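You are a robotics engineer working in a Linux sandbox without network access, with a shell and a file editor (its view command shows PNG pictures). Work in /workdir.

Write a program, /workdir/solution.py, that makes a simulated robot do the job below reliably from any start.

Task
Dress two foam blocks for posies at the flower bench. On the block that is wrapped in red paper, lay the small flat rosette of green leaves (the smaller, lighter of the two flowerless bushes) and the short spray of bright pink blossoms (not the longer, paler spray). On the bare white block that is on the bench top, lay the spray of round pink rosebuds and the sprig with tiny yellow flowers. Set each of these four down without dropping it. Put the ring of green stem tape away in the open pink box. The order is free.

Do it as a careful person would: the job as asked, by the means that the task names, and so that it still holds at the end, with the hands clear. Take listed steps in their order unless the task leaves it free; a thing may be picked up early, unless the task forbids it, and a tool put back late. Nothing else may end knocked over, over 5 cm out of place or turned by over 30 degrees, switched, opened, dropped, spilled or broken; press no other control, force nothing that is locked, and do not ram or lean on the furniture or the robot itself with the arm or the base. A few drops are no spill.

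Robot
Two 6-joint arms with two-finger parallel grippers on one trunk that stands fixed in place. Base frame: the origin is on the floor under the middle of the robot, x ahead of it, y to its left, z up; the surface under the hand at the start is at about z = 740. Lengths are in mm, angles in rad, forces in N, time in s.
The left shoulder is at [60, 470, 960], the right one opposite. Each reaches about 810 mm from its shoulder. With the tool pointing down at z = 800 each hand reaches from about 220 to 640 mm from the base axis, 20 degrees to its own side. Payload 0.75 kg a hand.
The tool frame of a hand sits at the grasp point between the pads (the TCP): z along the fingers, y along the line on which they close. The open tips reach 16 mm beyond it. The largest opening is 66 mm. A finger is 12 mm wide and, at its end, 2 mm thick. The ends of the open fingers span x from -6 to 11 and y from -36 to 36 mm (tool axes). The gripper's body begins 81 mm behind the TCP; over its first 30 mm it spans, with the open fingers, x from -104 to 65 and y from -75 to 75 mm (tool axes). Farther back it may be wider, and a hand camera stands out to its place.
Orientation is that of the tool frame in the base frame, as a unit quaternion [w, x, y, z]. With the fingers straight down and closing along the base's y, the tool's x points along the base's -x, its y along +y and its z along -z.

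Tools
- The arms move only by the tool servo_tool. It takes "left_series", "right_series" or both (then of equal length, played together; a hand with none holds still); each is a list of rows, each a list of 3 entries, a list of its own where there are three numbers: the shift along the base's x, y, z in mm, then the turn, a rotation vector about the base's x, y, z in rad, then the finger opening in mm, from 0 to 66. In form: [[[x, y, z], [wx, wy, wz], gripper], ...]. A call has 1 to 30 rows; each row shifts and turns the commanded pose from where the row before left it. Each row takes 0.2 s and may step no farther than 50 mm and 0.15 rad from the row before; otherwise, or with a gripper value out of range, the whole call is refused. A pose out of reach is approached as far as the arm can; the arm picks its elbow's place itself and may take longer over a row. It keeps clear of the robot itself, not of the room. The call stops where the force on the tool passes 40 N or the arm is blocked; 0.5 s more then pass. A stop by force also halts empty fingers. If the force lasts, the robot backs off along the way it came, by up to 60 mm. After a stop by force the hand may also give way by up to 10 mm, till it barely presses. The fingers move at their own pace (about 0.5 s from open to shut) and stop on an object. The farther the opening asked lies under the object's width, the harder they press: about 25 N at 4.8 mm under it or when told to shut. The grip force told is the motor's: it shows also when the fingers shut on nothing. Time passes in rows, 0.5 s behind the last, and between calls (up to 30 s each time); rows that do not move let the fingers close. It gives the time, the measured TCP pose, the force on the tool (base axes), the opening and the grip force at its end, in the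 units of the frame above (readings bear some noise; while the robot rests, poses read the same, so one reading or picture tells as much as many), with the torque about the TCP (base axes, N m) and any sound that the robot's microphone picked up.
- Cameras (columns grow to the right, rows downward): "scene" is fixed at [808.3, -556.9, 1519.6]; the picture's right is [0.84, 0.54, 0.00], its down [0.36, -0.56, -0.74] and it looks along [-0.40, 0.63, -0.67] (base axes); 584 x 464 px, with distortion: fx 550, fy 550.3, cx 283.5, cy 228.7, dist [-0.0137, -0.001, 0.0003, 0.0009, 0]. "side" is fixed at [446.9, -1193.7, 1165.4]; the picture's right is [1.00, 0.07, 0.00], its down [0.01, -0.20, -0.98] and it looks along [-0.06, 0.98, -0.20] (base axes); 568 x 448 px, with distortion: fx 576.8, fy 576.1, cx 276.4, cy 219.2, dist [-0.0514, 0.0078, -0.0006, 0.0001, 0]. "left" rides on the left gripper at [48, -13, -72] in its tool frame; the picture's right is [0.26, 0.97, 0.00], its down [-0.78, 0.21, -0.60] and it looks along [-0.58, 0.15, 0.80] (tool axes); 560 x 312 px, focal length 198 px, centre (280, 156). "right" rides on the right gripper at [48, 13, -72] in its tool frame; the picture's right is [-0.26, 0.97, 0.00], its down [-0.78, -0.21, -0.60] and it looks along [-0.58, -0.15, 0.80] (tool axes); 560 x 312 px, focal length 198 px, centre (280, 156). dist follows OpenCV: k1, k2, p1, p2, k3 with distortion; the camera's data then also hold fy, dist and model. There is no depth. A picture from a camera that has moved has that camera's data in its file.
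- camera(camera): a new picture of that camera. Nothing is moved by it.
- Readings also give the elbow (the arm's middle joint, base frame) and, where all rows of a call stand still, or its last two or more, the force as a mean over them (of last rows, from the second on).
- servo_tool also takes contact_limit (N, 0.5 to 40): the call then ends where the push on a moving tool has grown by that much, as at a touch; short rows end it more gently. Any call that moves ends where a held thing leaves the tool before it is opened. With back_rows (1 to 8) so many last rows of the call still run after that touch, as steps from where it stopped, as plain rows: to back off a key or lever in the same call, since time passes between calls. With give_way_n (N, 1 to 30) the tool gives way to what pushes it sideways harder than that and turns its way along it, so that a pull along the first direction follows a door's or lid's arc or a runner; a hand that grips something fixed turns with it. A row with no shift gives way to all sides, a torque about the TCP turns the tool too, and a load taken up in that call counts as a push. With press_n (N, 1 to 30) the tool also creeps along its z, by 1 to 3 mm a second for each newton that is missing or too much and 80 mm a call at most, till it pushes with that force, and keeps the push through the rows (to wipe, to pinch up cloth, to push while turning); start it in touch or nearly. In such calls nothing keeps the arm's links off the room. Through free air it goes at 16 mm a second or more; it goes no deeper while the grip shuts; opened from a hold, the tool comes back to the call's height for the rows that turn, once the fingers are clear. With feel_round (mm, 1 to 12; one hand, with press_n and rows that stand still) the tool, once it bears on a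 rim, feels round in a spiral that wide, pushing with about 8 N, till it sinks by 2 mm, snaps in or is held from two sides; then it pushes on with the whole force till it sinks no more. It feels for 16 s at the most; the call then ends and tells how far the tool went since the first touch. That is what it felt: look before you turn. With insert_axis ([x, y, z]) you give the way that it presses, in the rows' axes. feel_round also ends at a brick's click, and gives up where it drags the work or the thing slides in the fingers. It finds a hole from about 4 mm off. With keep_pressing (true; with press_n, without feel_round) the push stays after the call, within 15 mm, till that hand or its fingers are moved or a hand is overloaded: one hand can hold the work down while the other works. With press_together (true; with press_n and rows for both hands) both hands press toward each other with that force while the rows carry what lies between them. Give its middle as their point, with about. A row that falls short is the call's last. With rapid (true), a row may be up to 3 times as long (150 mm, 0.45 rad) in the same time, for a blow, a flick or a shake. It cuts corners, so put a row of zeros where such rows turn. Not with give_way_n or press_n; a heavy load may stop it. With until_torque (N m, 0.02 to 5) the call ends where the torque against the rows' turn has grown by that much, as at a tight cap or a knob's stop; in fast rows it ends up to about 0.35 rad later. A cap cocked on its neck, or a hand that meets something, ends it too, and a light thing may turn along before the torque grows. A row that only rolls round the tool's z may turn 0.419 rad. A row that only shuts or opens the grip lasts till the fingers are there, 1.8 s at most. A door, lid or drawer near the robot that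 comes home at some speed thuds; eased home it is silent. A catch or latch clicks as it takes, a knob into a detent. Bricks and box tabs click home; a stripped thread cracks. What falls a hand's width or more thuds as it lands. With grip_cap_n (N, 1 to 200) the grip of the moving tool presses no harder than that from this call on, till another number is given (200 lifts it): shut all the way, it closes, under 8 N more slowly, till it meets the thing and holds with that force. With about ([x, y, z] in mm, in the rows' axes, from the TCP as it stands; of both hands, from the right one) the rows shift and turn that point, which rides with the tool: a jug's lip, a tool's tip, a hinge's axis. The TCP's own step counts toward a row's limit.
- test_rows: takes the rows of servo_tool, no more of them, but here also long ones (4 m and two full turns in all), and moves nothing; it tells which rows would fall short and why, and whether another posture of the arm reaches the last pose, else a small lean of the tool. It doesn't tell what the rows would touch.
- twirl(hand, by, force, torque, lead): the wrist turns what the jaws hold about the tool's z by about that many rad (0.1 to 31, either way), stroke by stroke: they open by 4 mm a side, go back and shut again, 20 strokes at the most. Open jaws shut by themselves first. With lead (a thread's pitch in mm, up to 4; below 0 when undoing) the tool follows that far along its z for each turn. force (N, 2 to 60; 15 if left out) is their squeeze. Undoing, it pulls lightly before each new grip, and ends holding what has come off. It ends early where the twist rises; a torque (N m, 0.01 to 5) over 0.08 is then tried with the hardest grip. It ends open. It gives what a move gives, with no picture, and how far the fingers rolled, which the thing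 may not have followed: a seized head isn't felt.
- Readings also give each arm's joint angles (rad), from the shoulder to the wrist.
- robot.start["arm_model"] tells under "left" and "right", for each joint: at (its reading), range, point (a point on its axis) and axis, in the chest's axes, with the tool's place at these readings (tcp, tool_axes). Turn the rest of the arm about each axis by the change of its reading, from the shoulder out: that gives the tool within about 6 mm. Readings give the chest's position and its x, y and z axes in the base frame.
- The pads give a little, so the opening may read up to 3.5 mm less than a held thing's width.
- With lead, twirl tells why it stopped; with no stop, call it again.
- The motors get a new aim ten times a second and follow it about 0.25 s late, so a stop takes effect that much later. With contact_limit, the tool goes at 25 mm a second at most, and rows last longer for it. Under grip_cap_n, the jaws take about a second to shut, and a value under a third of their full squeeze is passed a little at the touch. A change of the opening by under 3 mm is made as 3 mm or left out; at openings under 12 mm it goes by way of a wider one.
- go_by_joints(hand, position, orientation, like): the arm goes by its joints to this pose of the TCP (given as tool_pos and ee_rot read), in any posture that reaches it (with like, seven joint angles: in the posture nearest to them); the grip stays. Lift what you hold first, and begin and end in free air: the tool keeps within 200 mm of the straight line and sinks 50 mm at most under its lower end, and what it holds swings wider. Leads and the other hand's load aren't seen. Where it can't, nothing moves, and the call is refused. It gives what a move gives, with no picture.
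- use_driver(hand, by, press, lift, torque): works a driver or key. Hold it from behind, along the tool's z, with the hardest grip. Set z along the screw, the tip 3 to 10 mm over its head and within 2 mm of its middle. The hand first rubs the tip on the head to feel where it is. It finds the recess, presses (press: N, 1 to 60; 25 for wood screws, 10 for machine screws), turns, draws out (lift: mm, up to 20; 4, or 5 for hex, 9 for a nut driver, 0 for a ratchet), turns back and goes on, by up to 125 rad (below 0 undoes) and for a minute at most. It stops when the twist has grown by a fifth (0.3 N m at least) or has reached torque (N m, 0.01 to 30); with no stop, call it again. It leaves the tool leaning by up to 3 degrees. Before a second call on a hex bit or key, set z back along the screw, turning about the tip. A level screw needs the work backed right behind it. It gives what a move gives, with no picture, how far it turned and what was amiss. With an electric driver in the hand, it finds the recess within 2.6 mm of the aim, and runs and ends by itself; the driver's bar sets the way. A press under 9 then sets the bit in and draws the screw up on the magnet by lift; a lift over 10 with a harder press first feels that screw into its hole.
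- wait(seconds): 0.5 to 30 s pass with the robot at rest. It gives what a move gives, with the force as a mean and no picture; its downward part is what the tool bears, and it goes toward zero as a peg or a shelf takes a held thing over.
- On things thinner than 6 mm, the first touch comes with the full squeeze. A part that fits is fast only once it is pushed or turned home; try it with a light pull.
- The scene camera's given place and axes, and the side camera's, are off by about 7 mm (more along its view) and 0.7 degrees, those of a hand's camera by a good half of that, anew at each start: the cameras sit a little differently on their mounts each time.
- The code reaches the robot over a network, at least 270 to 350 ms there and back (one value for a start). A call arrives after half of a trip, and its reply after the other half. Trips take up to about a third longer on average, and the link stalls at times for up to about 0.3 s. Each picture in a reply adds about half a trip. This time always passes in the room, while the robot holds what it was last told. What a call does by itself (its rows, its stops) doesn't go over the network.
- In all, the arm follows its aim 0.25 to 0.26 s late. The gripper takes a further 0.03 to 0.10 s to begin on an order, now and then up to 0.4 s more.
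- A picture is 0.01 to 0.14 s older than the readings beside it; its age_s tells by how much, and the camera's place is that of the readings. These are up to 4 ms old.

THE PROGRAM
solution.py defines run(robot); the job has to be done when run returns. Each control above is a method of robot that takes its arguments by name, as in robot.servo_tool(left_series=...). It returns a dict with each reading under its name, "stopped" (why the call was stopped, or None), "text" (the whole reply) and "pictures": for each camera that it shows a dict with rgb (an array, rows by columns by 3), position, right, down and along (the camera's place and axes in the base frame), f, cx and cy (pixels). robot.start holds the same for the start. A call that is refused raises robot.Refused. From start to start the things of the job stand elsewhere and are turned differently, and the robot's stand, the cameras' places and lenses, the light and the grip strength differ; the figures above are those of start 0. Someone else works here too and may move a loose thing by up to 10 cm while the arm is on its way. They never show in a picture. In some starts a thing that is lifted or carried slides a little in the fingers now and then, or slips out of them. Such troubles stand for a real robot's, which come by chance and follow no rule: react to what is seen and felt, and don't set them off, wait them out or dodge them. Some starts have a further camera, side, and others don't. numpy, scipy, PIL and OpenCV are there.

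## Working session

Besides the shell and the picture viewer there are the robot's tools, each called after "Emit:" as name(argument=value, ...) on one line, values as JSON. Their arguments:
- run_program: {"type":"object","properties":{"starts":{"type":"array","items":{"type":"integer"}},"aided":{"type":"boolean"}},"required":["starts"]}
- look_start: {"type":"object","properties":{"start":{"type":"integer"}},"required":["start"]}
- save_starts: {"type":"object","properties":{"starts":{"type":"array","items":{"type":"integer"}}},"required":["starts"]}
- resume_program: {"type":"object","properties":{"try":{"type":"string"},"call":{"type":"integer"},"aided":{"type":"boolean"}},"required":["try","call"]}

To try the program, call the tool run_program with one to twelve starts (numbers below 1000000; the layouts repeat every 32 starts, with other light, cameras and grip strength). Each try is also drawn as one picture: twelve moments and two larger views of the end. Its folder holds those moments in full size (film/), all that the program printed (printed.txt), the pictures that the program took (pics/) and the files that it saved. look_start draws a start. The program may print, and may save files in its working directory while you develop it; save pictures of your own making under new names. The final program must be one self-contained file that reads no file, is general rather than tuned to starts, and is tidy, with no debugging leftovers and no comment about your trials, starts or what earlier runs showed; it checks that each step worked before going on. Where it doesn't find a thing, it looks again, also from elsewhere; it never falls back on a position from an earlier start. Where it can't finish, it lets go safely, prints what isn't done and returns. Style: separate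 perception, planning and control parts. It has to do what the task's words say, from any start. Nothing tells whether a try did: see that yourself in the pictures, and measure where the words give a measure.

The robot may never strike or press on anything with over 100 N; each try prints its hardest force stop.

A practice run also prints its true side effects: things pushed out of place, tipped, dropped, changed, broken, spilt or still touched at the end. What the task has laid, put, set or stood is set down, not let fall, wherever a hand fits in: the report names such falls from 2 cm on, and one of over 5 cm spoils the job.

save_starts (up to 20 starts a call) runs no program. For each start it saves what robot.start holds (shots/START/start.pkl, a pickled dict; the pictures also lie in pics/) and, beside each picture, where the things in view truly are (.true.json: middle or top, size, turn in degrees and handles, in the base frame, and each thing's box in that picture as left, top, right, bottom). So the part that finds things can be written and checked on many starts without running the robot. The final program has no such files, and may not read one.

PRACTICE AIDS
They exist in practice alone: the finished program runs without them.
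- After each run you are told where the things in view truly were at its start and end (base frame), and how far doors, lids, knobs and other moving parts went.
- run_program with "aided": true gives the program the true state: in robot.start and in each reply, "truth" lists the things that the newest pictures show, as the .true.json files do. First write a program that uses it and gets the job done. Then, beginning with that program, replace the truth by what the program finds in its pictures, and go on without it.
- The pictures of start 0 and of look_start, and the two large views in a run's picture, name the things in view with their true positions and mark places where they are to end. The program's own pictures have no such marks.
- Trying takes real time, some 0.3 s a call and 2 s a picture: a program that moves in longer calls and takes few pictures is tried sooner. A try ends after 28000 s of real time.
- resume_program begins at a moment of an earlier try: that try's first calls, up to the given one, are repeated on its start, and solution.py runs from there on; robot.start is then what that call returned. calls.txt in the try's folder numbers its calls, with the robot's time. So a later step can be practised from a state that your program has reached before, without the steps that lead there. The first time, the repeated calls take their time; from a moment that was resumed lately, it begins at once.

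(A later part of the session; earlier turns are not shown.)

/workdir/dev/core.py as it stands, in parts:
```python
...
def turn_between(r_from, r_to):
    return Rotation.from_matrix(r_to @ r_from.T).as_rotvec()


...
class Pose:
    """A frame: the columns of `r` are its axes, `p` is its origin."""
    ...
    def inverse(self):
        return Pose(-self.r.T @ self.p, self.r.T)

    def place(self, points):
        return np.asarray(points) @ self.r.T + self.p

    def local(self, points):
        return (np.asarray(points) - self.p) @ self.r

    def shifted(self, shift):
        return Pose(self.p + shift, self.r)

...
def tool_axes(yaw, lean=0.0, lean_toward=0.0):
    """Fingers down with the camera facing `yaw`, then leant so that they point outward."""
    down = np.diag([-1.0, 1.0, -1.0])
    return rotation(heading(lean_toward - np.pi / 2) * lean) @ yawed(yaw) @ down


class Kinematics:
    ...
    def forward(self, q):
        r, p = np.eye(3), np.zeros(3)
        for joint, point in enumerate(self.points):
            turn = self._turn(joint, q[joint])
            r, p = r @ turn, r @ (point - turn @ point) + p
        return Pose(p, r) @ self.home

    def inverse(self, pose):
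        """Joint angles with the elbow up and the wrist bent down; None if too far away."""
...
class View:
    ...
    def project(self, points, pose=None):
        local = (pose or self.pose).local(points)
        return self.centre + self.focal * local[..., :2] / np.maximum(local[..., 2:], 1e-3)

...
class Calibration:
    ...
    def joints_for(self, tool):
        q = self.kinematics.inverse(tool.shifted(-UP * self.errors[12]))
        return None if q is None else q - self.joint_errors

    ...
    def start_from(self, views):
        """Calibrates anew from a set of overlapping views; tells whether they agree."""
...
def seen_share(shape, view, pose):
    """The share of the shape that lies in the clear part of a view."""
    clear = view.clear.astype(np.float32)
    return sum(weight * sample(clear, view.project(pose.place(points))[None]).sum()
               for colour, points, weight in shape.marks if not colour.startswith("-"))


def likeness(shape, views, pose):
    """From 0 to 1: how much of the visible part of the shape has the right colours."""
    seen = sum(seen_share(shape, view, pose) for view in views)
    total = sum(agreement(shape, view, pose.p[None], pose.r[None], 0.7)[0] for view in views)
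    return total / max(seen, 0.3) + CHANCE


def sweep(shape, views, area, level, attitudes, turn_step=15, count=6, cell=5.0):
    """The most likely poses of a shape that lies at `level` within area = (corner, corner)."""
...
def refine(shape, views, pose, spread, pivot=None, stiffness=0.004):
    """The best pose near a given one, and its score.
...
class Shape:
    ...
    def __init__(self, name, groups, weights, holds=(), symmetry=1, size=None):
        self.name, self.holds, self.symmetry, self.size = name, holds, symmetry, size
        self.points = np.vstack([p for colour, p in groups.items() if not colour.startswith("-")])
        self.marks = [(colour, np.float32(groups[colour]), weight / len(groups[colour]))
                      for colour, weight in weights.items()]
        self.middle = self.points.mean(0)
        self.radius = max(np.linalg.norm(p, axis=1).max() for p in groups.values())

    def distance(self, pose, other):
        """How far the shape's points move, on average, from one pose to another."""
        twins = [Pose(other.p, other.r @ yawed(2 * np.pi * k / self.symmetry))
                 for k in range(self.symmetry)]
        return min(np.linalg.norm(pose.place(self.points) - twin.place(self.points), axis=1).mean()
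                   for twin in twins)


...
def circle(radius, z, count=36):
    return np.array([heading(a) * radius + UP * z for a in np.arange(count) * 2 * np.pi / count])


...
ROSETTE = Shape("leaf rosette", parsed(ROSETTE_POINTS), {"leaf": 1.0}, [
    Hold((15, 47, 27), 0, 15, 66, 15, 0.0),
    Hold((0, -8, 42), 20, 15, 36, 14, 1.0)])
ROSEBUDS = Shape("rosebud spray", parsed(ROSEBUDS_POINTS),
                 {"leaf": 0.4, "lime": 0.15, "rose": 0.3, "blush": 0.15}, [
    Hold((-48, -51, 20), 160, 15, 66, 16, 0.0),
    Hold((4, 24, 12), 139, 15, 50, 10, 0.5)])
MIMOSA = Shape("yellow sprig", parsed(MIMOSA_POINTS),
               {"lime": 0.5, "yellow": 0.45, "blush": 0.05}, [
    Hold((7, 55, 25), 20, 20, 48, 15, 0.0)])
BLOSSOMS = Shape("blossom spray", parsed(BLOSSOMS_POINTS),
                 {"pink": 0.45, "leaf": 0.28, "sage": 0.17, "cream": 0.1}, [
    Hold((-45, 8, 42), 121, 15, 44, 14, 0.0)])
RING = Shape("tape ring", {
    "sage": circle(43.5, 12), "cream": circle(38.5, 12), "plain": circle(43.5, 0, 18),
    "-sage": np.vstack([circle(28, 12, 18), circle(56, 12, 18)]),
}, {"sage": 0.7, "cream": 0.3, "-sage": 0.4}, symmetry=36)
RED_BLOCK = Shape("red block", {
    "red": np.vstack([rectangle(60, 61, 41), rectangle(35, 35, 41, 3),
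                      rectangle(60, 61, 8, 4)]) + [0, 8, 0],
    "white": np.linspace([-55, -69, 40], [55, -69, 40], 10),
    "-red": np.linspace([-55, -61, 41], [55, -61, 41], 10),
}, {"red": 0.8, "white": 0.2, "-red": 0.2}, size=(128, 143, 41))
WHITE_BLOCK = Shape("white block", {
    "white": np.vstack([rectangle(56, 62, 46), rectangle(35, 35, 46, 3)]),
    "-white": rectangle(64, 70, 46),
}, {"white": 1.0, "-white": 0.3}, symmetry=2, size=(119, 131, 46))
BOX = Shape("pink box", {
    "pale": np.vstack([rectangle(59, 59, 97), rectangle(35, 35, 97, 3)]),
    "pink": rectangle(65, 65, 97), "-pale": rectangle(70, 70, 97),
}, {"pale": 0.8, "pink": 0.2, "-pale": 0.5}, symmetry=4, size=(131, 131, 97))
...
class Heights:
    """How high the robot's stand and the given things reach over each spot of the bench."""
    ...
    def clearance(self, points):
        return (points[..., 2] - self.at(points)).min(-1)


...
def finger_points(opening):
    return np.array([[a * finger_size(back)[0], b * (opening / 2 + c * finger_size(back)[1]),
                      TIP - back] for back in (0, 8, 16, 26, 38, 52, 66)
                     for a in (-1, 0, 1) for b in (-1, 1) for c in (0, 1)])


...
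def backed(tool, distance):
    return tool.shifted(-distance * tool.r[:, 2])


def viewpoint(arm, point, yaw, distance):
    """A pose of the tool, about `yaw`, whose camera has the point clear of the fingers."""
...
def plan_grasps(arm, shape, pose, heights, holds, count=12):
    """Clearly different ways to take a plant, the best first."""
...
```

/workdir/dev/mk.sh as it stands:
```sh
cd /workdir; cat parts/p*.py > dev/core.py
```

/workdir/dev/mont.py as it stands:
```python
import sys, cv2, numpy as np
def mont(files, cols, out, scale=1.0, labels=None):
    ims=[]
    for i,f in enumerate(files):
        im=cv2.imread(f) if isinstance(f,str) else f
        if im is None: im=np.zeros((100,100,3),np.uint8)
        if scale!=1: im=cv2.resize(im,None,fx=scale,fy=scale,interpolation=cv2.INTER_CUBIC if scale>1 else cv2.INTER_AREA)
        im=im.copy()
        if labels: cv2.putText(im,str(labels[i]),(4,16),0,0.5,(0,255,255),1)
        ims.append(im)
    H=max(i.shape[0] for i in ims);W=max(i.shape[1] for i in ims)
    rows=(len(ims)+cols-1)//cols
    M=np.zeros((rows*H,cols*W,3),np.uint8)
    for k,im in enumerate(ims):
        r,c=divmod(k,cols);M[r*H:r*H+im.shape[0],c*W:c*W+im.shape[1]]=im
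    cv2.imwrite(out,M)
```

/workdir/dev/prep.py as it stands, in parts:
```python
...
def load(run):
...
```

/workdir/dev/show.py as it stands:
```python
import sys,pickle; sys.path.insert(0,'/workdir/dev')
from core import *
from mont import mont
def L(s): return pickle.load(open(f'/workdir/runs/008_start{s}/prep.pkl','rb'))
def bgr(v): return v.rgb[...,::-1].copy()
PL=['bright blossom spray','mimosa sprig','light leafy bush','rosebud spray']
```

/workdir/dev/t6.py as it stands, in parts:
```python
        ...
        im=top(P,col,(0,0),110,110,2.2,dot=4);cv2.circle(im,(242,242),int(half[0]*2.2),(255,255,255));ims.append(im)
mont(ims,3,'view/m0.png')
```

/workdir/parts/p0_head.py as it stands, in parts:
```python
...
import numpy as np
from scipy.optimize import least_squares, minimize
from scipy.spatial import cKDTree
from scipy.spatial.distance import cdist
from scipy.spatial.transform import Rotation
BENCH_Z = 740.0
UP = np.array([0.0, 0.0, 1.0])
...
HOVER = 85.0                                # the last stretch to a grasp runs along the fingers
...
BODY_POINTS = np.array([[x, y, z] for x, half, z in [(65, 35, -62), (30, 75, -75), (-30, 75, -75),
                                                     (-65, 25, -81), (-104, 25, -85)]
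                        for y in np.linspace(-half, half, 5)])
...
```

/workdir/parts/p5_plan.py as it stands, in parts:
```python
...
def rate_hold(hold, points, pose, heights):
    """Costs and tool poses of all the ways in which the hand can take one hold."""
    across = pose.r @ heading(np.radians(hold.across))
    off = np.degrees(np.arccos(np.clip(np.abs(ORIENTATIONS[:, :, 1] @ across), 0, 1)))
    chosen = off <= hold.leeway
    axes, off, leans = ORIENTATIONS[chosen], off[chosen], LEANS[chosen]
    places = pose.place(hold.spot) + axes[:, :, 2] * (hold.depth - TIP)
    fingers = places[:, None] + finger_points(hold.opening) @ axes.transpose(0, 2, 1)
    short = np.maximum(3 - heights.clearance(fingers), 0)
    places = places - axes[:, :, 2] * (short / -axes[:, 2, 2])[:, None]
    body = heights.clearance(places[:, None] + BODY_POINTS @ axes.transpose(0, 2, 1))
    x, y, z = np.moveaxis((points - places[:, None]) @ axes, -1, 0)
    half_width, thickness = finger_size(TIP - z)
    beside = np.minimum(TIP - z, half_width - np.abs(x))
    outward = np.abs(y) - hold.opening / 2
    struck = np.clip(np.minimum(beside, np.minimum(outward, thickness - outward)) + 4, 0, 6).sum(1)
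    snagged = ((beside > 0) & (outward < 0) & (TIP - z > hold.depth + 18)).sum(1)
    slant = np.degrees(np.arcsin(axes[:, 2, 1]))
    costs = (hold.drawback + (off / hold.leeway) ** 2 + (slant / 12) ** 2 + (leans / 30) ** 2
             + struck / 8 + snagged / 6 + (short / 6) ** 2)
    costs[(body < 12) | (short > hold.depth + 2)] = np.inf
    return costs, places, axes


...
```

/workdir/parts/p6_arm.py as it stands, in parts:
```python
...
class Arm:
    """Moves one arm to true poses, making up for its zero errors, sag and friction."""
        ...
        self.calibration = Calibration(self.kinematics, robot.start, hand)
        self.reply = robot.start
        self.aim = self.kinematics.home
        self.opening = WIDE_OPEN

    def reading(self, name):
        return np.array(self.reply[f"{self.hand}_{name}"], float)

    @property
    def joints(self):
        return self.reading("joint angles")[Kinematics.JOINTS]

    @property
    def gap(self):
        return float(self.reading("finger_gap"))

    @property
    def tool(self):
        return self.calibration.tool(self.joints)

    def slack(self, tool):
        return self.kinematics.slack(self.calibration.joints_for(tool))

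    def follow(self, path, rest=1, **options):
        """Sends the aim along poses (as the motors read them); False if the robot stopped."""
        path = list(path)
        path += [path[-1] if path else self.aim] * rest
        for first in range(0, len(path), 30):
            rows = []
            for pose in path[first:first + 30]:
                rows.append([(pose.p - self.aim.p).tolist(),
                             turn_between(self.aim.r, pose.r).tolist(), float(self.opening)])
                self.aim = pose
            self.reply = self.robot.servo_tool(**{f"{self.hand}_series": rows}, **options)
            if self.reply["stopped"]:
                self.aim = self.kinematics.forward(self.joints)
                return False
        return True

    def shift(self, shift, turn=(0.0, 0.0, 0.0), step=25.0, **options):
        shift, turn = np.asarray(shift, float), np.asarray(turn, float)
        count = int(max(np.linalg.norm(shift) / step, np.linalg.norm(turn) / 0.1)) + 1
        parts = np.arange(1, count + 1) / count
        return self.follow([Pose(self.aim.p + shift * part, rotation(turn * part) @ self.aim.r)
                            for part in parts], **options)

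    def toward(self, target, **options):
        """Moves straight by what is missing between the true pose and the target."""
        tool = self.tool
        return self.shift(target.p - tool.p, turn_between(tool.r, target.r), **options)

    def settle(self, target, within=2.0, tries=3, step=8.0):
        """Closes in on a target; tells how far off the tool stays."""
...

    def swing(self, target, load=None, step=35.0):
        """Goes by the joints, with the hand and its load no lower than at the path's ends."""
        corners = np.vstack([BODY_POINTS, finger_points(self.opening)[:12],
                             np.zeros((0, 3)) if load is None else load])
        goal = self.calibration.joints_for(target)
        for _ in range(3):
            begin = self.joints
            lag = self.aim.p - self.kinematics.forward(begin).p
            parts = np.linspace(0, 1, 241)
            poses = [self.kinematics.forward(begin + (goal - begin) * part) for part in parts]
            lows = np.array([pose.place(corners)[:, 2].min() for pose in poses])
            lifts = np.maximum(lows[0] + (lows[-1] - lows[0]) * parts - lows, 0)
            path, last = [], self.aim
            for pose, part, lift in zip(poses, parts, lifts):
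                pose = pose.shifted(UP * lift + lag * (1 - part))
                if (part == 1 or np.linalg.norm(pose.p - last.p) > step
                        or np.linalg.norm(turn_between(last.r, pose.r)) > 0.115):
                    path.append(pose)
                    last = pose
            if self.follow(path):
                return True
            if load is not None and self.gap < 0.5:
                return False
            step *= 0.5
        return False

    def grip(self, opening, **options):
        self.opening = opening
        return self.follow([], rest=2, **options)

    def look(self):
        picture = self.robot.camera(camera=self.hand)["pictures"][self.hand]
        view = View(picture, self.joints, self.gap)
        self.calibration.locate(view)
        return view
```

```bash
cd /workdir; cat >> parts/p3_colours.py <<'E'
Sighting = namedtuple("Sighting", "pose score likeness seen")
FLAT, LYING, TUMBLED = (4, 4, 0.5, 0.1, 0.1, 7), (4, 4, 2, 5, 5, 7), (6, 6, 8, 14, 14, 10)
HELD = (3, 3, 3, 9, 9, 9)


def sighting(shape, views, pose, spread, pivot=None):
    pose, score = refine(shape, views, pose, spread, pivot)
    return Sighting(pose, score, likeness(shape, views, pose),
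                    sum(seen_share(shape, view, pose) for view in views))


def around(point, reach):
    return point[:2] - reach, point[:2] + reach


def find(shape, views, area, guess=None, level=BENCH_Z):
    """The best fit of a thing that lies as guessed, or else in its usual way within the area."""
    poses = sweep(shape, views, area, level, [np.eye(3)], count=4)
    fits = [sighting(shape, views, pose, shape.spread) for pose in poses]
    best = max(fits, key=lambda fit: fit.score)
    if guess is not None:
        expected = sighting(shape, views, guess, shape.spread)
        if expected.score > best.score - 0.04 * len(views):
            return expected
    return best


E
python - <<'E'
p='/workdir/parts/p4b_shapes.py';s=open(p).read()
s=s.replace("        self.middle =","        self.spread = LYING if holds else FLAT\n        self.middle =")
open(p,'w').write(s)
p='/workdir/parts/p6_arm.py';s=open(p).read()
a=s.index('    def swing(');b=s.index('    def grip(')
s=s[:a]+'''    def _arc(self, target, heights, load):
        """Closely spaced aims from here to the target: by the joints, and over all things."""
        begin, goal = self.joints, self.calibration.joints_for(target)
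        lag = self.aim.p - self.kinematics.forward(begin).p
        parts = np.linspace(0, 1, 241)
        joints = [begin + (goal - begin) * part for part in parts]
        outline = np.vstack([BODY_POINTS, finger_points(self.opening)[:36], load])
        clear = heights.clearance(np.array([self.calibration.tool(q).place(outline)
                                            for q in joints]))
        lifts = uniform_filter1d(maximum_filter1d(np.maximum(HEADROOM - clear, 0), 81), 41)
        poses = [self.kinematics.forward(q).shifted(UP * lift + lag * (1 - part))
                 for q, part, lift in zip(joints, parts, lifts)]
        rise = [poses[0].shifted(-UP * rest) for rest in np.arange(lifts[0], 0, -4.0)]
        fall = [poses[-1].shifted(-UP * drop) for drop in np.arange(0, lifts[-1], 4.0)]
        return rise + poses + fall + [self.kinematics.forward(goal)]

    def swing(self, target, heights, load=np.zeros((0, 3)), step=35.0):
        """Travels to a pose with the hand and its load (points in the tool's frame) kept clear."""
        for _ in range(3):
            arc = self._arc(target, heights, load)
            path, last = [], self.aim
            for pose in arc:
                if (pose is arc[-1] or np.linalg.norm(pose.p - last.p) > step
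                        or np.linalg.norm(turn_between(last.r, pose.r)) > step / 310):
                    path.append(pose)
                    last = pose
            if self.follow(path):
                return True
            if len(load) and not self.holding:
                return False
            step *= 0.6
        return False

'''+s[b:]
s=s.replace('''    def slack(self''','''    @property
    def holding(self):
        return self.opening == 0 and self.gap > 0.7

    def slack(self''')
open(p,'w').write(s)
p='/workdir/parts/p0_head.py';s=open(p).read()
s=s.replace('from scipy.optimize import least_squares, minimize\nfrom scipy.spatial import cKDTree\n','from scipy.ndimage import maximum_filter1d, uniform_filter1d\nfrom scipy.optimize import least_squares\n')
s=s.replace('HOVER =','HEADROOM = 42.0                             # kept under a travelling hand, which sags a little\nHOVER =')
open(p,'w').write(s)
E
sh dev/mk.sh
cat > dev/h2.py <<'E'
import sys,os,pickle; sys.path.insert(0,'/workdir/dev')
from core import *
NAME={BLOSSOMS:'bright blossom spray',MIMOSA:'mimosa sprig',ROSETTE:'light leafy bush',ROSEBUDS:'rosebud spray',RED_BLOCK:'wrapped foam block',WHITE_BLOCK:'foam block',BOX:'gift box',RING:'green stem tape'}
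d=np.radians
SURVEY=[(400,260,980,-150,20,-30),(380,150,960,-60,0,0),(330,290,1000,0,0,0),(380,380,960,70,20,-100),(420,330,950,110,25,30),(560,230,960,-20,10,-20)]
def tr(arm,sh):
    for t in arm.reply.get('truth',[]):
        if t['name']==NAME[sh]:return np.array([*t['centre'],t['yaw'],t['tilt']],float)
    return np.full(5,np.nan)
def df(a,b,off=np.zeros(3)):
    e=a-b;e[:3]-=off;e[3]=(e[3]+180)%360-180;return '%.0f,%.0f,%.0f y%.0f t%.0f'%tuple(e)
def setup(robot):
    arm=Arm(robot,'left');right=Arm(robot,'right');H=Heights({})
    right.swing(Pose([330,-430,1000],tool_axes(0)),H);V=[]
    for x,y,z,yaw,lean,tw in SURVEY:
        arm.swing(Pose([x,y,z],tool_axes(d(yaw),d(lean),d(tw))),H);V.append(arm.look())
    print('cal',arm.calibration.start_from(V))
    poses={sh:find(sh,V,((200,-100),(790,700))).pose for sh in(RED_BLOCK,WHITE_BLOCK,BLOSSOMS,MIMOSA,ROSETTE,ROSEBUDS)}
    return arm,poses
def ang(a,b):return np.degrees(turn_between(a.r,b.r)).round()
LOG=[]
def trial(arm,poses,sh,hold,tag,home,cap=200,rank=0):
    others=Heights({k:v for k,v in poses.items() if k is not sh});allh=Heights(poses);pose=poses[sh]
    G=plan_grasps(arm,sh,pose,others,[hold])
    if not G:print(tag,'no grasp');return
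    g=G[min(rank,len(G)-1)];arm.opening=66
    yaw=Pose(g.tool.p,g.tool.r@np.diag([-1,1,-1])).yaw
    arm.swing(viewpoint(arm,pose.place(sh.middle),yaw+d(50),230),allh);v1=arm.look()
    f=find(sh,[v1],around(pose.p,120),pose);pose=f.pose;s=f'L{f.likeness:.2f}'
    if f.likeness<.6:print(tag,'not found',s);return
    G=plan_grasps(arm,sh,pose,others,[hold])
    if not G:print(tag,'no grasp');return
    g=G[min(rank,len(G)-1)];rel=pose.inverse()@g.tool
    arm.swing(backed(g.tool,HOVER),allh);v2=arm.look()
    f=find(sh,[v1,v2],around(pose.p,120),pose);s+=f' {f.likeness:.2f}/{sh.distance(pose,f.pose):.0f}';pose=f.pose
    arm.toward(backed(pose@rel,42));v3=arm.look()
    f=sighting(sh,[v1,v2,v3],pose,LYING);s+=f' {f.likeness:.2f}/{sh.distance(pose,f.pose):.0f}';pose=f.pose
    arm.opening=hold.opening;T=pose@rel;t0=tr(arm,sh)
    arm.toward(backed(T,36),step=10);arm.toward(backed(T,14),step=11);arm.settle(T,tries=2)
    e=T.local(arm.tool.p);t1=tr(arm,sh);F=arm.reading('wrist_force')[2]
    arm.grip(0,grip_cap_n=cap);arm.grip(0) if cap<200 else 0;gap=arm.gap;t2=tr(arm,sh);A=arm.tool;inh=A.inverse()@pose
    s+=f" lean{np.degrees(np.arccos(-T.r[2,2])):.0f} az{np.degrees(np.arctan2(rel.r[1,1],rel.r[0,1])):.0f} e{e.round()} F{F:.0f}|in {df(t1,t0)}|shut {df(t2,t1)} gap{gap:.1f} f{arm.reading('finger_force'):.0f}"
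    ok=arm.shift(UP*35,step=10) and arm.shift(UP*45,step=20)
    if ok and arm.gap>.5:
        t3=tr(arm,sh);s+=f'|up {df(t3,t2,arm.tool.p-A.p)}'
        arm.shift([-60,0,0],step=30,rest=0);arm.shift([60,0,0],step=30);v=arm.look()
        s+=f'|shk {df(tr(arm,sh),t2,arm.tool.p-A.p)} gap{arm.gap:.1f}'
        exp=arm.tool@inh;f=sighting(sh,[v],exp,HELD,exp.place(hold.spot));s+=f'|held L{f.likeness:.2f} seen{f.seen:.2f} rot{ang(exp,f.pose)} d{(f.pose.p-exp.p).round()}'
        LOG.append((tag,v,exp,f.pose))
        inh=arm.tool.inverse()@f.pose;T=home@inh.inverse()
        if arm.slack(T)<0.02:T=home@rel
        arm.toward(T.shifted(UP*22),step=15);arm.settle(T.shifted(UP*2),tries=2)
        arm.grip(hold.opening);t4=tr(arm,sh);s+=f'|open {df(t4,t0)}';poses[sh]=home
    else: s+=f" LOST {arm.reply['stopped']}";arm.grip(hold.opening);t4=tr(arm,sh)
    arm.shift(-arm.tool.r[:,2]*45,step=10);arm.shift(UP*45);s+=f'|out {df(tr(arm,sh),t4)}'
    print(tag,s,flush=True)
E
cat > solution.py <<'E'
import sys; sys.path.insert(0,'/workdir/dev')
from h2 import *
def run(robot):
    arm,poses=setup(robot);H=Hold
    for sh,L in((MIMOSA,[('big',H((7,55,25),20,20,48,15,0),200),('big12',H((7,55,25),20,20,48,15,0),12),('leaf',H((-20,22,38),115,20,44,14,0),200),('leaf2',H((-38,-15,38),0,20,36,14,0),200)]),
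      (BLOSSOMS,[('ridge',H((-52,5,44),100,25,50,14,0),200),('ridge12',H((-52,5,44),100,25,50,14,0),12),('cream',H((-58,28,32),60,40,44,12,0),200),('ridge121',H((-45,8,42),121,15,44,14,0),200)])):
        home=poses[sh]
        for tag,h,cap in L: trial(arm,poses,sh,h,tag,home,cap)
    pickle.dump(LOG,open('log.pkl','wb'))
E
```

```text
(no output)
```

Emit:
run_program(starts=[1,3], aided=true)

```text
start 1: the program crashed; ended at 277 s after 146 calls; force stops 0; side effects: none; picture: runs/009_start1/film.png
truly, at the start (base frame, mm): light leafy bush middle [287.0, 261.0, 766.0], turned -178.0 degrees; wrapped foam block middle [356.0, 84.0, 761.0], turned 103.0 degrees; rosebud spray middle [407.0, 479.0, 756.0], turned 11.0 degrees; foam block middle [445.0, 262.0, 763.0], turned 9.0 degrees; mimosa sprig middle [590.0, 68.0, 759.0], turned -91.0 degrees; bright blossom spray middle [735.0, 269.0, 766.0], turned -90.0 degrees; green stem tape middle [282.0, -152.0, 746.0], turned 166.0 degrees; gift box middle [335.0, -311.0, 788.0], turned -108.0 degrees
truly, at the end (base frame, mm): light leafy bush middle [287.0, 261.0, 766.0], turned -178.0 degrees; wrapped foam block middle [356.0, 84.0, 761.0], turned 103.0 degrees; rosebud spray middle [407.0, 479.0, 756.0], turned 11.0 degrees; foam block middle [445.0, 262.0, 763.0], turned 9.0 degrees; mimosa sprig middle [600.0, 51.0, 756.0], turned -101.0 degrees; bright blossom spray middle [735.0, 257.0, 766.0], turned -77.0 degrees; green stem tape middle [282.0, -152.0, 746.0], turned 166.0 degrees; gift box middle [335.0, -311.0, 788.0], turned -108.0 degrees; lily stem middle [818.0, 161.0, 805.0], turned -87.0 degrees; pale blossom spray middle [821.0, 213.0, 773.0], turned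 -101.0 degrees; red wrapping square middle [726.0, 126.0, 740.0], its own corners [[671.0, 206.0, 740.0], [620.0, 77.0, 740.0], [792.0, 37.0, 740.0], [823.0, 183.0, 740.0]], 100% lying open; narrow tape roll middle [736.0, 121.0, 747.0], turned -90.0 degrees; peony bud stem middle [828.0, 324.0, 780.0], turned -88.0 degrees; free end of the tape middle [741.0, 120.0, 747.0], its own corners [[698.0, 142.0, 741.0], [698.0, 142.0, 752.0], [694.0, 108.0, 753.0], [694.0, 108.0, 741.0]], 34% lying open; white rose spray middle [875.0, 199.0, 841.0], turned -107.0 degrees; dark leafy bush middle [885.0, 243.0, 793.0], turned -89.0 degrees
ap9.7 f17|up -1,0,1 y5 t0|shk -11,3,0 y-5 t0 gap6.6|held L0.52 seen0.70 rot[  5. -22.  -4.] d[ 5.  5. -7.]|open -13,3,-3 y10 t-8|out 0,0,0 y1 t0
big12 L0.95 0.94/3 0.93/2 lean13 az19 e[1. 2. 6.] F2|in 0,0,0 y0 t0|shut -1,-1,6 y2 t4 gap11.3 f11|up -6,1,0 y-6 t1|shk -8,1,1 y-10 t1 gap6.7|held L0.28 seen0.01 rot[0. 0. 1.] d[ 1. -0. -0.]|open -1,-5,2 y-12 t3|out 0,0,0 y0 t0
leaf L0.94 0.93/1 0.93/1 lean19 az-72 e[-0. -0.  0.] F4|in 0,0,0 y0 t0|shut 1,-1,1 y0 t1 gap16.2 f32|up -4,-5,29 y-93 t62|shk -4,-4,31 y-99 t65 gap1.3|held L0.13 seen0.49 rot[ -6.  -2. -15.] d[ -7. -10.   3.]|open 6,-19,7 y-36 t24|out 1,-8,-6 y10 t-21
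leaf2 L0.95 0.95/2 0.95/2 lean24 az-170 e[-2. -0.  4.] F1|in 0,0,0 y0 t0|shut 1,0,1 y3 t0 gap5.6 f32|up -1,3,-2 y5 t-1|shk -0,3,-1 y4 t0 gap2.5|held L0.24 seen0.01 rot[ 4.  4. 19.] d[-4. 17. -3.]|open 17,12,-3 y17 t-7|out 0,0,0 y0 t0
ridge L0.84 0.84/2 0.83/1 lean23 az83 e[-0.  1.  1.] F4|in -1,2,0 y1 t1|shut 0,1,4 y3 t1 gap10.1 f33|up 0,1,-3 y0 t-2|shk 0,0,-0 y-1 t0 gap4.5|held L0.29 seen0.26 rot[12. -4. -3.] d[3. 7. 3.]|open -3,1,0 y12 t0|out 0,0,0 y0 t0
ridge12 L0.88 0.87/1 0.87/0 lean25 az-99 e[-1. -0.  0.] F4|in 0,0,0 y0 t0|shut -1,-2,1 y1 t0 gap10.2 f12|up -0,0,-0 y-1 t-1|shk 0,0,0 y0 t2 gap6.7|held L0.65 seen0.61 rot[18.  4.  7.] d[-3. 17. -1.]|open 3,-13,0 y1 t0|out 0,0,0 y0 t0
Traceback (most recent call last):
  File "solution.py", line 8, in run
    for tag,h,cap in L: trial(arm,poses,sh,h,tag,home,cap)
                        ~~~~~^^^^^^^^^^^^^^^^^^^^^^^^^^^^^
  File "/workdir/dev/h2.py", line 28, in trial
    arm.swing(viewpoint(arm,pose.place(sh.middle),yaw+d(50),230),allh);v1=arm.look()
    ~~~~~~~~~^^^^^^^^^^^^^^^^^^^^^^^^^^^^^^^^^^^^^^^^^^^^^^^^^^^^^^^^^
  File "/workdir/dev/core.py", line 901, in swing
    if self.follow(path):
       ~~~~~~~~~~~^^^^^^
  File "/workdir/dev/core.py", line 848, in follow
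    self.reply = self.robot.servo_tool(**{f"{self.hand}_series": rows}, **options)
                 ~~~~~~~~~~~~~~~~~~~~~^^^^^^^^^^^^^^^^^^^^^^^^^^^^^^^^^^^^^^^^^^^^
Refused: row 1 steps farther than a row can; nothing moved

start 3: the program ran to its end; ended at 299 s after 150 calls; force stops 0; side effects: none; picture: runs/009_start3/film.png
truly, at the start (base frame, mm): light leafy bush middle [277.0, 283.0, 766.0], turned -90.0 degrees; wrapped foam block middle [410.0, 47.0, 761.0], turned 127.0 degrees; rosebud spray middle [442.0, 476.0, 759.0], turned 133.0 degrees; foam block middle [445.0, 239.0, 763.0], turned -8.0 degrees; mimosa sprig middle [590.0, 68.0, 760.0], turned -92.0 degrees; bright blossom spray middle [735.0, 270.0, 766.0], turned -90.0 degrees; green stem tape middle [276.0, -128.0, 746.0], turned 87.0 degrees; gift box middle [402.0, -340.0, 788.0], turned -13.0 degrees; black paper offcut middle [607.0, -97.0, 744.0], its own corners [[533.0, -40.0, 756.0], [550.0, -154.0, 751.0], [675.0, -179.0, 741.0], [669.0, -15.0, 740.0]], 100% lying open; short maroon offcut middle [636.0, -109.0, 742.0], its own corners [[595.0, -81.0, 742.0], [580.0, -156.0, 748.0], [691.0, -184.0, 741.0], [678.0, -15.0, 740.0]], 100% lying open; gold wrapping sheet middle [587.0, -273.0, 747.0], its own corners [[499.0, -201.0, 750.0], [515.0, -362.0, 740.0], [674.0, -348.0, 740.0], [660.0, -184.0, 740.0]], 100% lying open
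truly, at the end (base frame, mm): light leafy bush middle [277.0, 283.0, 766.0], turned -90.0 degrees; wrapped foam block middle [410.0, 47.0, 761.0], turned 127.0 degrees; rosebud spray middle [442.0, 476.0, 759.0], turned 133.0 degrees; foam block middle [445.0, 239.0, 763.0], turned -8.0 degrees; mimosa sprig middle [579.0, 36.0, 760.0], turned -125.0 degrees; bright blossom spray middle [750.0, 292.0, 766.0], turned -70.0 degrees; green stem tape middle [276.0, -128.0, 746.0], turned 87.0 degrees; gift box middle [402.0, -340.0, 788.0], turned -13.0 degrees; foam crumb middle [568.0, 321.0, 741.0], turned 110.0 degrees; pale blossom spray middle [819.0, 210.0, 772.0], turned -101.0 degrees; lily stem middle [824.0, 156.0, 804.0], turned -90.0 degrees; peony bud stem middle [828.0, 324.0, 780.0], turned -89.0 degrees; red wrapping square middle [736.0, 124.0, 740.0], its own corners [[690.0, 210.0, 740.0], [625.0, 88.0, 740.0], [791.0, 29.0, 740.0], [839.0, 170.0, 740.0]], 100% lying open; white rose spray middle [878.0, 201.0, 844.0], turned -103.0 degrees; narrow tape roll middle [744.0, 118.0, 747.0], turned -96.0 degrees; free end of the tape middle [749.0, 116.0, 747.0], its own corners [[709.0, 143.0, 741.0], [709.0, 143.0, 752.0], [702.0, 109.0, 753.0], [701.0, 109.0, 741.0]], 34% lying open
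cal True
big L0.96 0.98/1 0.97/1 lean26 az-157 e[-0.  1.  1.] F4|in 0,-1,0 y1 t0|shut -1,0,0 y0 t0 gap12.6 f22|up 0,-1,2 y6 t0|shk -1,-0,2 y3 t2 gap5.8|held L0.73 seen0.66 rot[ 13. -26.   7.] d[ 20.   6. -14.]|open 6,0,-4 y15 t-9|out 1,0,0 y1 t0
big12 L0.96 0.94/2 0.93/1 lean18 az20 e[-1.  0.  0.] F4|in 0,0,0 y0 t0|shut 0,-1,0 y2 t0 gap12.2 f10|up -1,0,1 y3 t0|shk 1,1,3 y3 t2 gap8.2|held L0.33 seen0.10 rot[ 1. -5.  7.] d[9. 3. 0.]|open 0,-2,0 y0 t-1|out 0,0,0 y1 t0
leaf L0.88 0.85/3 0.80/1 lean30 az100 e[-1. -0.  1.] F3|in 0,0,0 y0 t0|shut 2,-1,1 y-1 t3 gap18.4 f21|up -13,-12,31 y-88 t56|shk -11,-15,40 y-93 t59 gap1.5|held L0.02 seen0.29 rot[-1. -1.  0.] d[2. 0. 2.]|open -21,-21,9 y-65 t29|out 3,-9,-5 y15 t-18
leaf2 no grasp
ridge L0.84 0.83/1 0.82/0 lean23 az83 e[ 0. -0.  2.] F4|in 4,0,12 y-3 t20|shut 0,-3,0 y3 t1 gap9.0 f22|up -4,-16,3 y-21 t13|shk -4,-15,6 y-23 t16 gap3.4|held L0.18 seen0.18 rot[ -5. -12.   2.] d[10.  1. 15.]|open 16,-45,0 y-19 t0|out 0,1,0 y0 t0
ridge12 L0.83 0.79/2 0.78/0 lean31 az79 e[ 0. -0. -0.] F4|in 0,0,0 y0 t0|shut -1,-3,3 y0 t1 gap12.4 f10|up -1,2,-4 y0 t-2|shk 0,1,-2 y1 t1 gap7.7|held L0.42 seen0.32 rot[ 15. -11.   9.] d[10. 17.  8.]|open -19,32,0 y17 t0|out 0,0,0 y0 t0
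cream L0.82 0.84/0 0.85/2 lean26 az-132 e[-0. -1.  0.] F4|in 1,0,0 y-1 t0|shut 6,3,0 y0 t0 gap27.4 f16|up 3,24,-1 y30 t2|shk 4,25,3 y29 t4 gap7.0|held L0.58 seen0.59 rot[13. -6. 21.] d[15. 29. -2.]|open 21,33,3 y20 t0|out -3,1,-3 y2 t0
ridge121 no grasp
```

```bash
cd /workdir; head -3 runs/009_start1/printed.txt; cat > dev/t8.py <<'E'
import sys,time; sys.path.insert(0,'/workdir/dev')
from show import *
LOG=pickle.load(open(sys.argv[1],'rb'));ims=[]
for tag,v,exp,fit in LOG:
    sh=MIMOSA if tag[:3] in('big','lea') else BLOSSOMS
    im=bgr(v);im[~v.clear]//=2;im=cv2.resize(im,None,fx=1.6,fy=1.6)[:,130:-130]
    for q in v.project(exp.place(sh.points))*1.6-[130,0]: cv2.circle(im,tuple(int(x) for x in q),1,(255,255,0),-1)
    cv2.putText(im,tag,(4,16),0,.6,(0,255,255));ims.append(im)
mont(ims,3,'view/m0.png')
E
python dev/t8.py runs/009_start3/log.pkl
```

```text
cal True
big L0.96 0.97/1 0.97/2 lean20 az-158 e[-0.  1.  0.] F4|in 0,-1,0 y0 t-1|shut 0,-1,1 y2 t1 gap9.7 f17|up -1,0,1 y5 t0|shk -11,3,0 y-5 t0 gap6.6|held L0.52 seen0.70 rot[  5. -22.  -4.] d[ 5.  5. -7.]|open -13,3,-3 y10 t-8|out 0,0,0 y1 t0
big12 L0.95 0.94/3 0.93/2 lean13 az19 e[1. 2. 6.] F2|in 0,0,0 y0 t0|shut -1,-1,6 y2 t4 gap11.3 f11|up -6,1,0 y-6 t1|shk -8,1,1 y-10 t1 gap6.7|held L0.28 seen0.01 rot[0. 0. 1.] d[ 1. -0. -0.]|open -1,-5,2 y-12 t3|out 0,0,0 y0 t0
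```

View /workdir/view/m0.png

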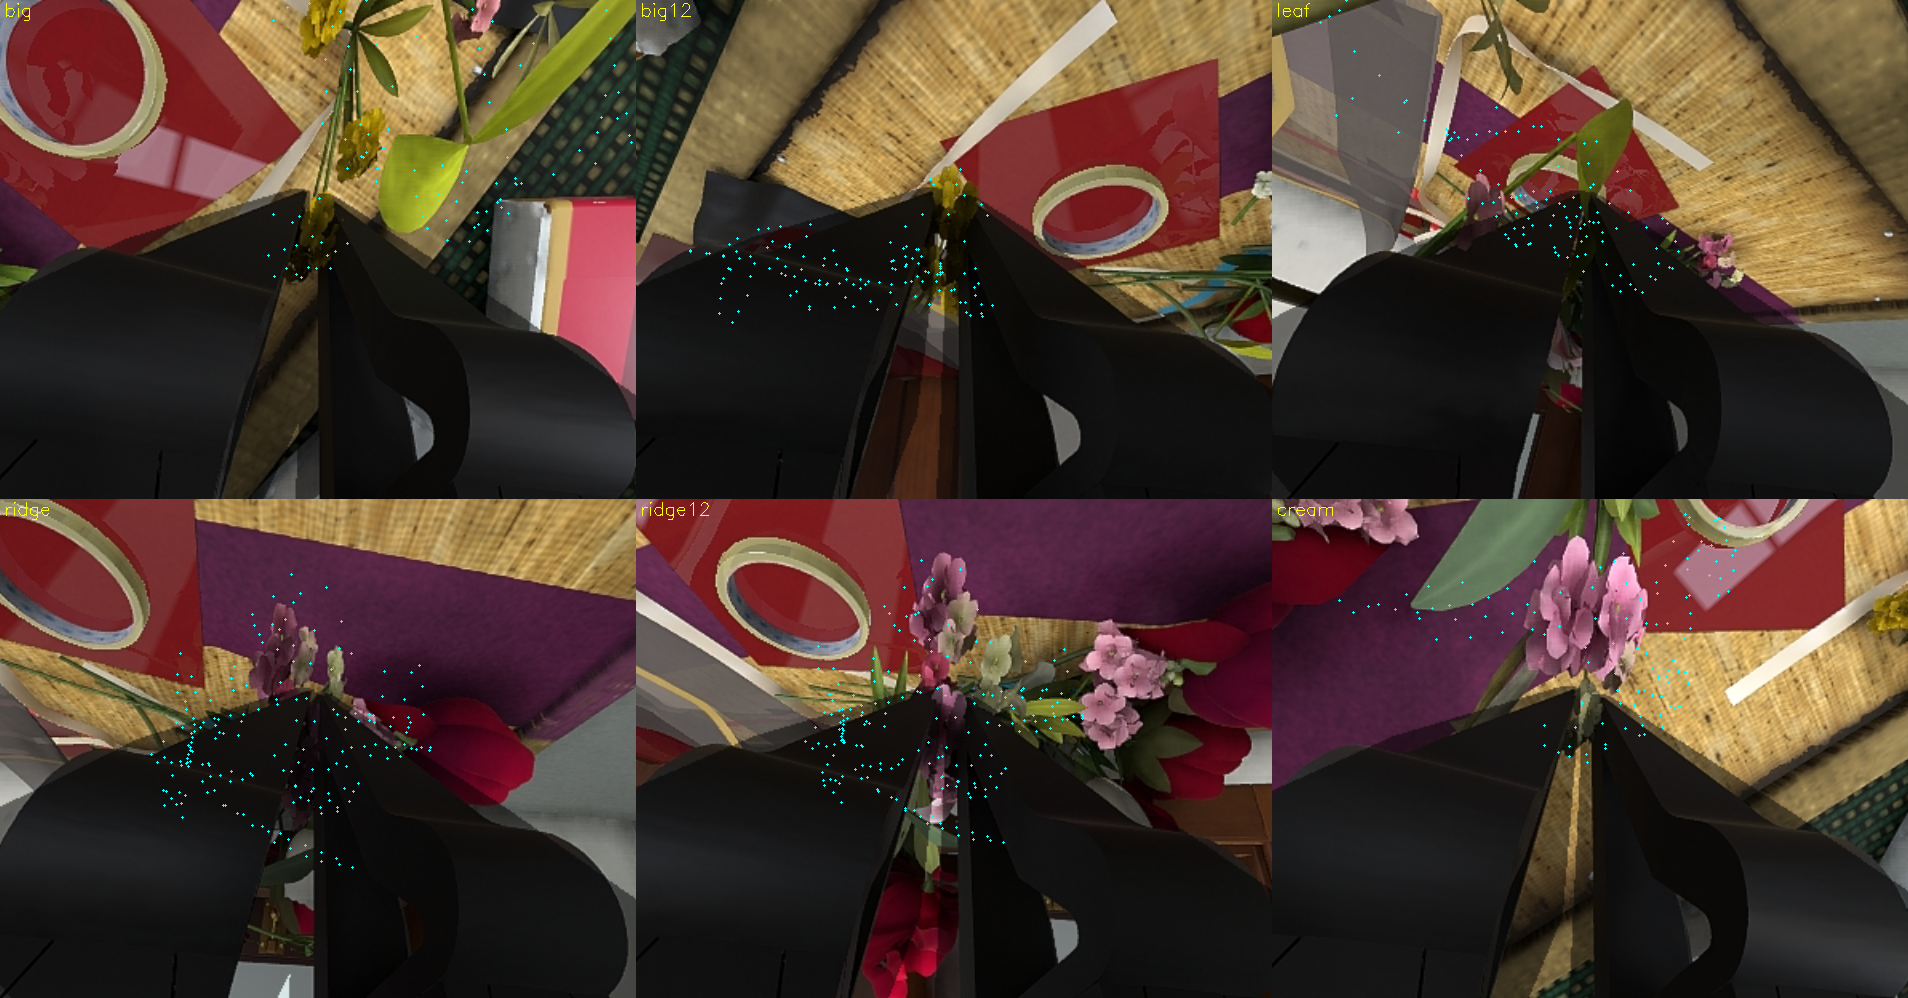

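```bash
cd /workdir; python - <<'E'
p='/workdir/parts/p6_arm.py';s=open(p).read()
a=s.index('    def follow(');b=s.index('    def shift(')
s=s[:a]+'''    def follow(self, path, rest=1, **options):
        """Sends the aim along poses (as the motors read them); False if the robot stopped."""
        rows = []
        for pose in path:
            shift, turn = pose.p - self.aim.p, turn_between(self.aim.r, pose.r)
            count = int(max(np.linalg.norm(shift) / 49, np.linalg.norm(turn) / 0.145)) + 1
            rows += [[(shift / count).tolist(), (turn / count).tolist(), self.opening]] * count
            self.aim = pose
        rows += [[[0, 0, 0], [0, 0, 0], self.opening]] * rest
        for first in range(0, len(rows), 30):
            series = {f"{self.hand}_series": rows[first:first + 30]}
            self.reply = self.robot.servo_tool(**series, **options)
            if self.reply["stopped"]:
                self.aim = self.kinematics.forward(self.joints)
                return False
        return True

'''+s[b:]
open(p,'w').write(s)
p='/workdir/parts/p5_plan.py';s=open(p).read()
s=s.replace("    slant =","    hidden = (x < -5).mean(1)\n    slant =").replace("+ (short / 6) ** 2)","+ (short / 6) ** 2 + hidden)")
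open(p,'w').write(s)
p='/workdir/dev/h2.py';s=open(p).read()
s=s.replace("        inh=arm.tool.inverse()@f.pose;T=home@inh.inverse()","        arm.follow([],rest=30);arm.follow([],rest=30);s+=f'|wait {df(tr(arm,sh),t2,arm.tool.p-A.p)} gap{arm.gap:.1f}';T=home@inh.inverse()")
s=s.replace("s+=f'|held L{f.likeness:.2f} seen{f.seen:.2f} rot{ang(exp,f.pose)} d{(f.pose.p-exp.p).round()}'","")
s=s.replace("arm.grip(0) if cap<200 else 0;","g0=arm.gap;arm.grip(0);").replace("gap{gap:.1f} f","gap{g0:.1f}>{gap:.1f} f")
s=s.replace("LOG.append((tag,v,exp,f.pose))","LOG.append((tag,v,exp,sh.name))")
open(p,'w').write(s)
p='/workdir/dev/t8.py';s=open(p).read()
s=s.replace("MIMOSA if tag[:3] in('big','lea') else BLOSSOMS","[x for x in(MIMOSA,BLOSSOMS,ROSETTE,ROSEBUDS) if x.name==fit][0]").replace('1.6','1.3').replace('130','130').replace('ims,3','ims,4')
open(p,'w').write(s)
E
sh dev/mk.sh
cat > solution.py <<'E'
import sys; sys.path.insert(0,'/workdir/dev')
from h2 import *
def run(robot):
    arm,poses=setup(robot);H=Hold
    for sh,h in((MIMOSA,H((7,55,25),20,20,48,15,0)),(BLOSSOMS,H((-52,5,44),100,25,50,14,0)),(ROSETTE,ROSETTE.holds[0]),(ROSEBUDS,ROSEBUDS.holds[0])):
        home=poses[sh]
        for cap in(7,4,2): trial(arm,poses,sh,h,f'{sh.name[:6]}{cap}',home,cap)
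    pickle.dump(LOG,open('log.pkl','wb'))
E
```

```text
(no output)
```

Emit:
run_program(starts=[4], aided=true)

```text
start 4: the program ran to its end; ended at 662 s after 293 calls; force stops 1, the hardest at 40 N; side effects: none; picture: runs/010_start4/film.png
truly, at the start (base frame, mm): light leafy bush middle [277.0, 283.0, 766.0], turned -90.0 degrees; wrapped foam block middle [422.0, -1.0, 761.0], turned -165.0 degrees; rosebud spray middle [362.0, 506.0, 756.0], turned -134.0 degrees; foam block middle [445.0, 229.0, 763.0], turned 86.0 degrees; mimosa sprig middle [590.0, 68.0, 759.0], turned -91.0 degrees; bright blossom spray middle [735.0, 269.0, 766.0], turned -90.0 degrees; green stem tape middle [282.0, -262.0, 746.0], turned -3.0 degrees; gift box middle [413.0, -254.0, 788.0], turned -1.0 degrees
truly, at the end (base frame, mm): light leafy bush middle [284.0, 277.0, 766.0], turned -92.0 degrees; wrapped foam block middle [422.0, -1.0, 761.0], turned -165.0 degrees; rosebud spray middle [374.0, 505.0, 756.0], turned -129.0 degrees; foam block middle [445.0, 229.0, 763.0], turned 86.0 degrees; mimosa sprig middle [590.0, 62.0, 756.0], turned -88.0 degrees; bright blossom spray middle [700.0, 319.0, 766.0], turned -59.0 degrees; green stem tape middle [282.0, -262.0, 746.0], turned -3.0 degrees; gift box middle [413.0, -254.0, 788.0], turned -1.0 degrees; gold wrapping sheet middle [587.0, -273.0, 747.0], its own corners [[499.0, -201.0, 750.0], [515.0, -362.0, 740.0], [674.0, -348.0, 740.0], [660.0, -184.0, 740.0]], 100% lying open; small grey offcut middle [640.0, -343.0, 747.0], its own corners [[617.0, -278.0, 754.0], [621.0, -346.0, 745.0], [662.0, -454.0, 741.0], [660.0, -293.0, 753.0]], 100% lying open
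 -1,-0,1 y-1 t1|shk -1,-1,2 y-2 t3 gap9.2|wait -2,-1,1 y-2 t3 gap8.2|open 7,-5,-3 y15 t-5|out 1,0,0 y1 t0
yellow4 L0.96 0.98/3 0.97/1 lean25 az-161 e[ 1. -0. -1.] F4|in 0,-1,0 y0 t-1|shut 1,0,0 y1 t2 gap14.9>14.9 f2|up 2,0,4 y1 t4|shk 2,-1,6 y1 t6 gap13.5|wait 3,0,5 y1 t6 gap12.9|open 1,-1,0 y-3 t-5|out 0,0,0 y0 t0
yellow2 L0.95 0.96/1 0.96/1 lean25 az-161 e[-2. -0.  0.] F6|in 0,0,0 y0 t0|shut 1,-2,0 y1 t1 gap13.9>13.9 f1|up -1,-2,7 y1 t8|shk 0,-1,8 y0 t9 gap12.5|wait -0,-2,8 y0 t8 gap12.5|open -9,0,0 y-10 t1|out 0,0,0 y0 t0
blosso7 L0.82 0.80/2 0.80/1 lean28 az-94 e[ 1.  0. -1.] F3|in 0,0,0 y0 t0|shut 0,11,0 y4 t0 gap30.0>28.4 f5|up -0,0,-0 y1 t-2|shk 1,1,2 y1 t1 gap28.7|wait 1,1,1 y1 t0 gap28.7|open 0,15,0 y7 t0|out -11,3,0 y1 t0
blosso4 L0.81 0.81/2 0.81/1 lean24 az-94 e[3. 2. 0.] F4|in 2,1,1 y1 t-1|shut -6,14,-1 y12 t1 gap27.7>27.7 f2 LOST stopped in row 4 (left hand): the held thing left the tool; the commanded pose is now the measured one|out -3,2,0 y3 t0
blosso2 L0.80 0.82/3 0.81/1 lean23 az-99 e[ 1. -1. -1.] F6|in -1,0,1 y-1 t2|shut -2,5,-1 y4 t-2 gap29.7>29.4 f3 LOST stopped in row 4 (left hand): the held thing left the tool; the commanded pose is now the measured one|out 0,0,0 y0 t0
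leaf r7 L0.88 0.88/3 0.86/3 lean3 az179 e[ 1. -1. -1.] F8|in 0,0,0 y0 t0|shut 3,-2,0 y1 t2 gap44.2>44.2 f6|up 1,-2,0 y-1 t1|shk -0,-1,2 y-1 t1 gap43.9|wait 0,-1,1 y-1 t1 gap43.9|open 6,-2,0 y4 t0|out 0,0,0 y0 t0
leaf r4 L0.88 0.90/3 0.87/4 lean3 az-177 e[-0.  1. -0.] F8|in 0,0,0 y0 t0|shut 5,2,0 y6 t1 gap45.5>45.5 f6|up 1,-0,0 y0 t1|shk -0,0,1 y0 t1 gap45.5|wait 0,-0,2 y0 t1 gap45.5|open -4,8,0 y5 t0|out 0,0,0 y0 t0
leaf r2 L0.88 0.90/2 0.88/3 lean3 az177 e[ 2.  2. -0.] F5|in 0,0,0 y0 t0|shut 2,-3,0 y1 t1 gap47.9>47.9 f1|up 4,-2,-17 y-5 t13|shk 4,-2,-16 y-4 t11 gap43.9|wait 4,-2,-17 y-4 t12 gap43.9|open 5,-12,0 y-11 t0|out 0,0,0 y0 t0
rosebu7 L0.83 0.86/2 0.89/3 lean5 az-22 e[-1. -0. -6.] F6|in 0,0,0 y0 t0|shut 1,0,1 y0 t1 gap41.2>37.6 f5|up 0,-0,0 y0 t-1|shk 0,-1,-1 y0 t0 gap31.0|wait 0,-1,-1 y0 t-1 gap30.4|open 3,-1,0 y-1 t0|out 0,0,0 y0 t0
rosebu4 L0.86 0.87/1 0.90/4 lean4 az-21 e[-0. -0. -1.] F12|in 0,0,0 y0 t0|shut -2,1,0 y-4 t0 gap41.6>41.2 f2|up 1,-1,0 y1 t-2|shk 1,-2,-1 y0 t-1 gap38.9|wait 2,-2,-3 y1 t-2 gap37.0|open 0,3,0 y2 t0|out 0,0,0 y0 t0
rosebu2 L0.87 0.87/3 0.90/1 lean3 az-22 e[-1. -2.  0.] F6|in 0,0,0 y0 t0|shut -2,0,0 y-5 t0 gap45.9>45.9 f1|up 7,-2,-21 y5 t-12|shk 6,4,-35 y3 t-13 gap38.6|wait 5,3,-35 y2 t-13 gap38.3|open 8,-3,0 y2 t0|out 1,0,0 y2 t0
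```

```bash
cd /workdir; python dev/t8.py runs/010_start4/log.pkl; head -4 runs/010_start4/printed.txt
```

```text
cal True
yellow7 L0.96 0.98/2 0.97/2 lean26 az-158 e[2. 3. 1.] F5|in 4,-4,-3 y6 t-9|shut -1,-1,1 y3 t2 gap13.9>12.2 f6|up -1,-0,1 y-1 t1|shk -1,-1,2 y-2 t3 gap9.2|wait -2,-1,1 y-2 t3 gap8.2|open 7,-5,-3 y15 t-5|out 1,0,0 y1 t0
yellow4 L0.96 0.98/3 0.97/1 lean25 az-161 e[ 1. -0. -1.] F4|in 0,-1,0 y0 t-1|shut 1,0,0 y1 t2 gap14.9>14.9 f2|up 2,0,4 y1 t4|shk 2,-1,6 y1 t6 gap13.5|wait 3,0,5 y1 t6 gap12.9|open 1,-1,0 y-3 t-5|out 0,0,0 y0 t0
yellow2 L0.95 0.96/1 0.96/1 lean25 az-161 e[-2. -0.  0.] F6|in 0,0,0 y0 t0|shut 1,-2,0 y1 t1 gap13.9>13.9 f1|up -1,-2,7 y1 t8|shk 0,-1,8 y0 t9 gap12.5|wait -0,-2,8 y0 t8 gap12.5|open -9,0,0 y-10 t1|out 0,0,0 y0 t0
```

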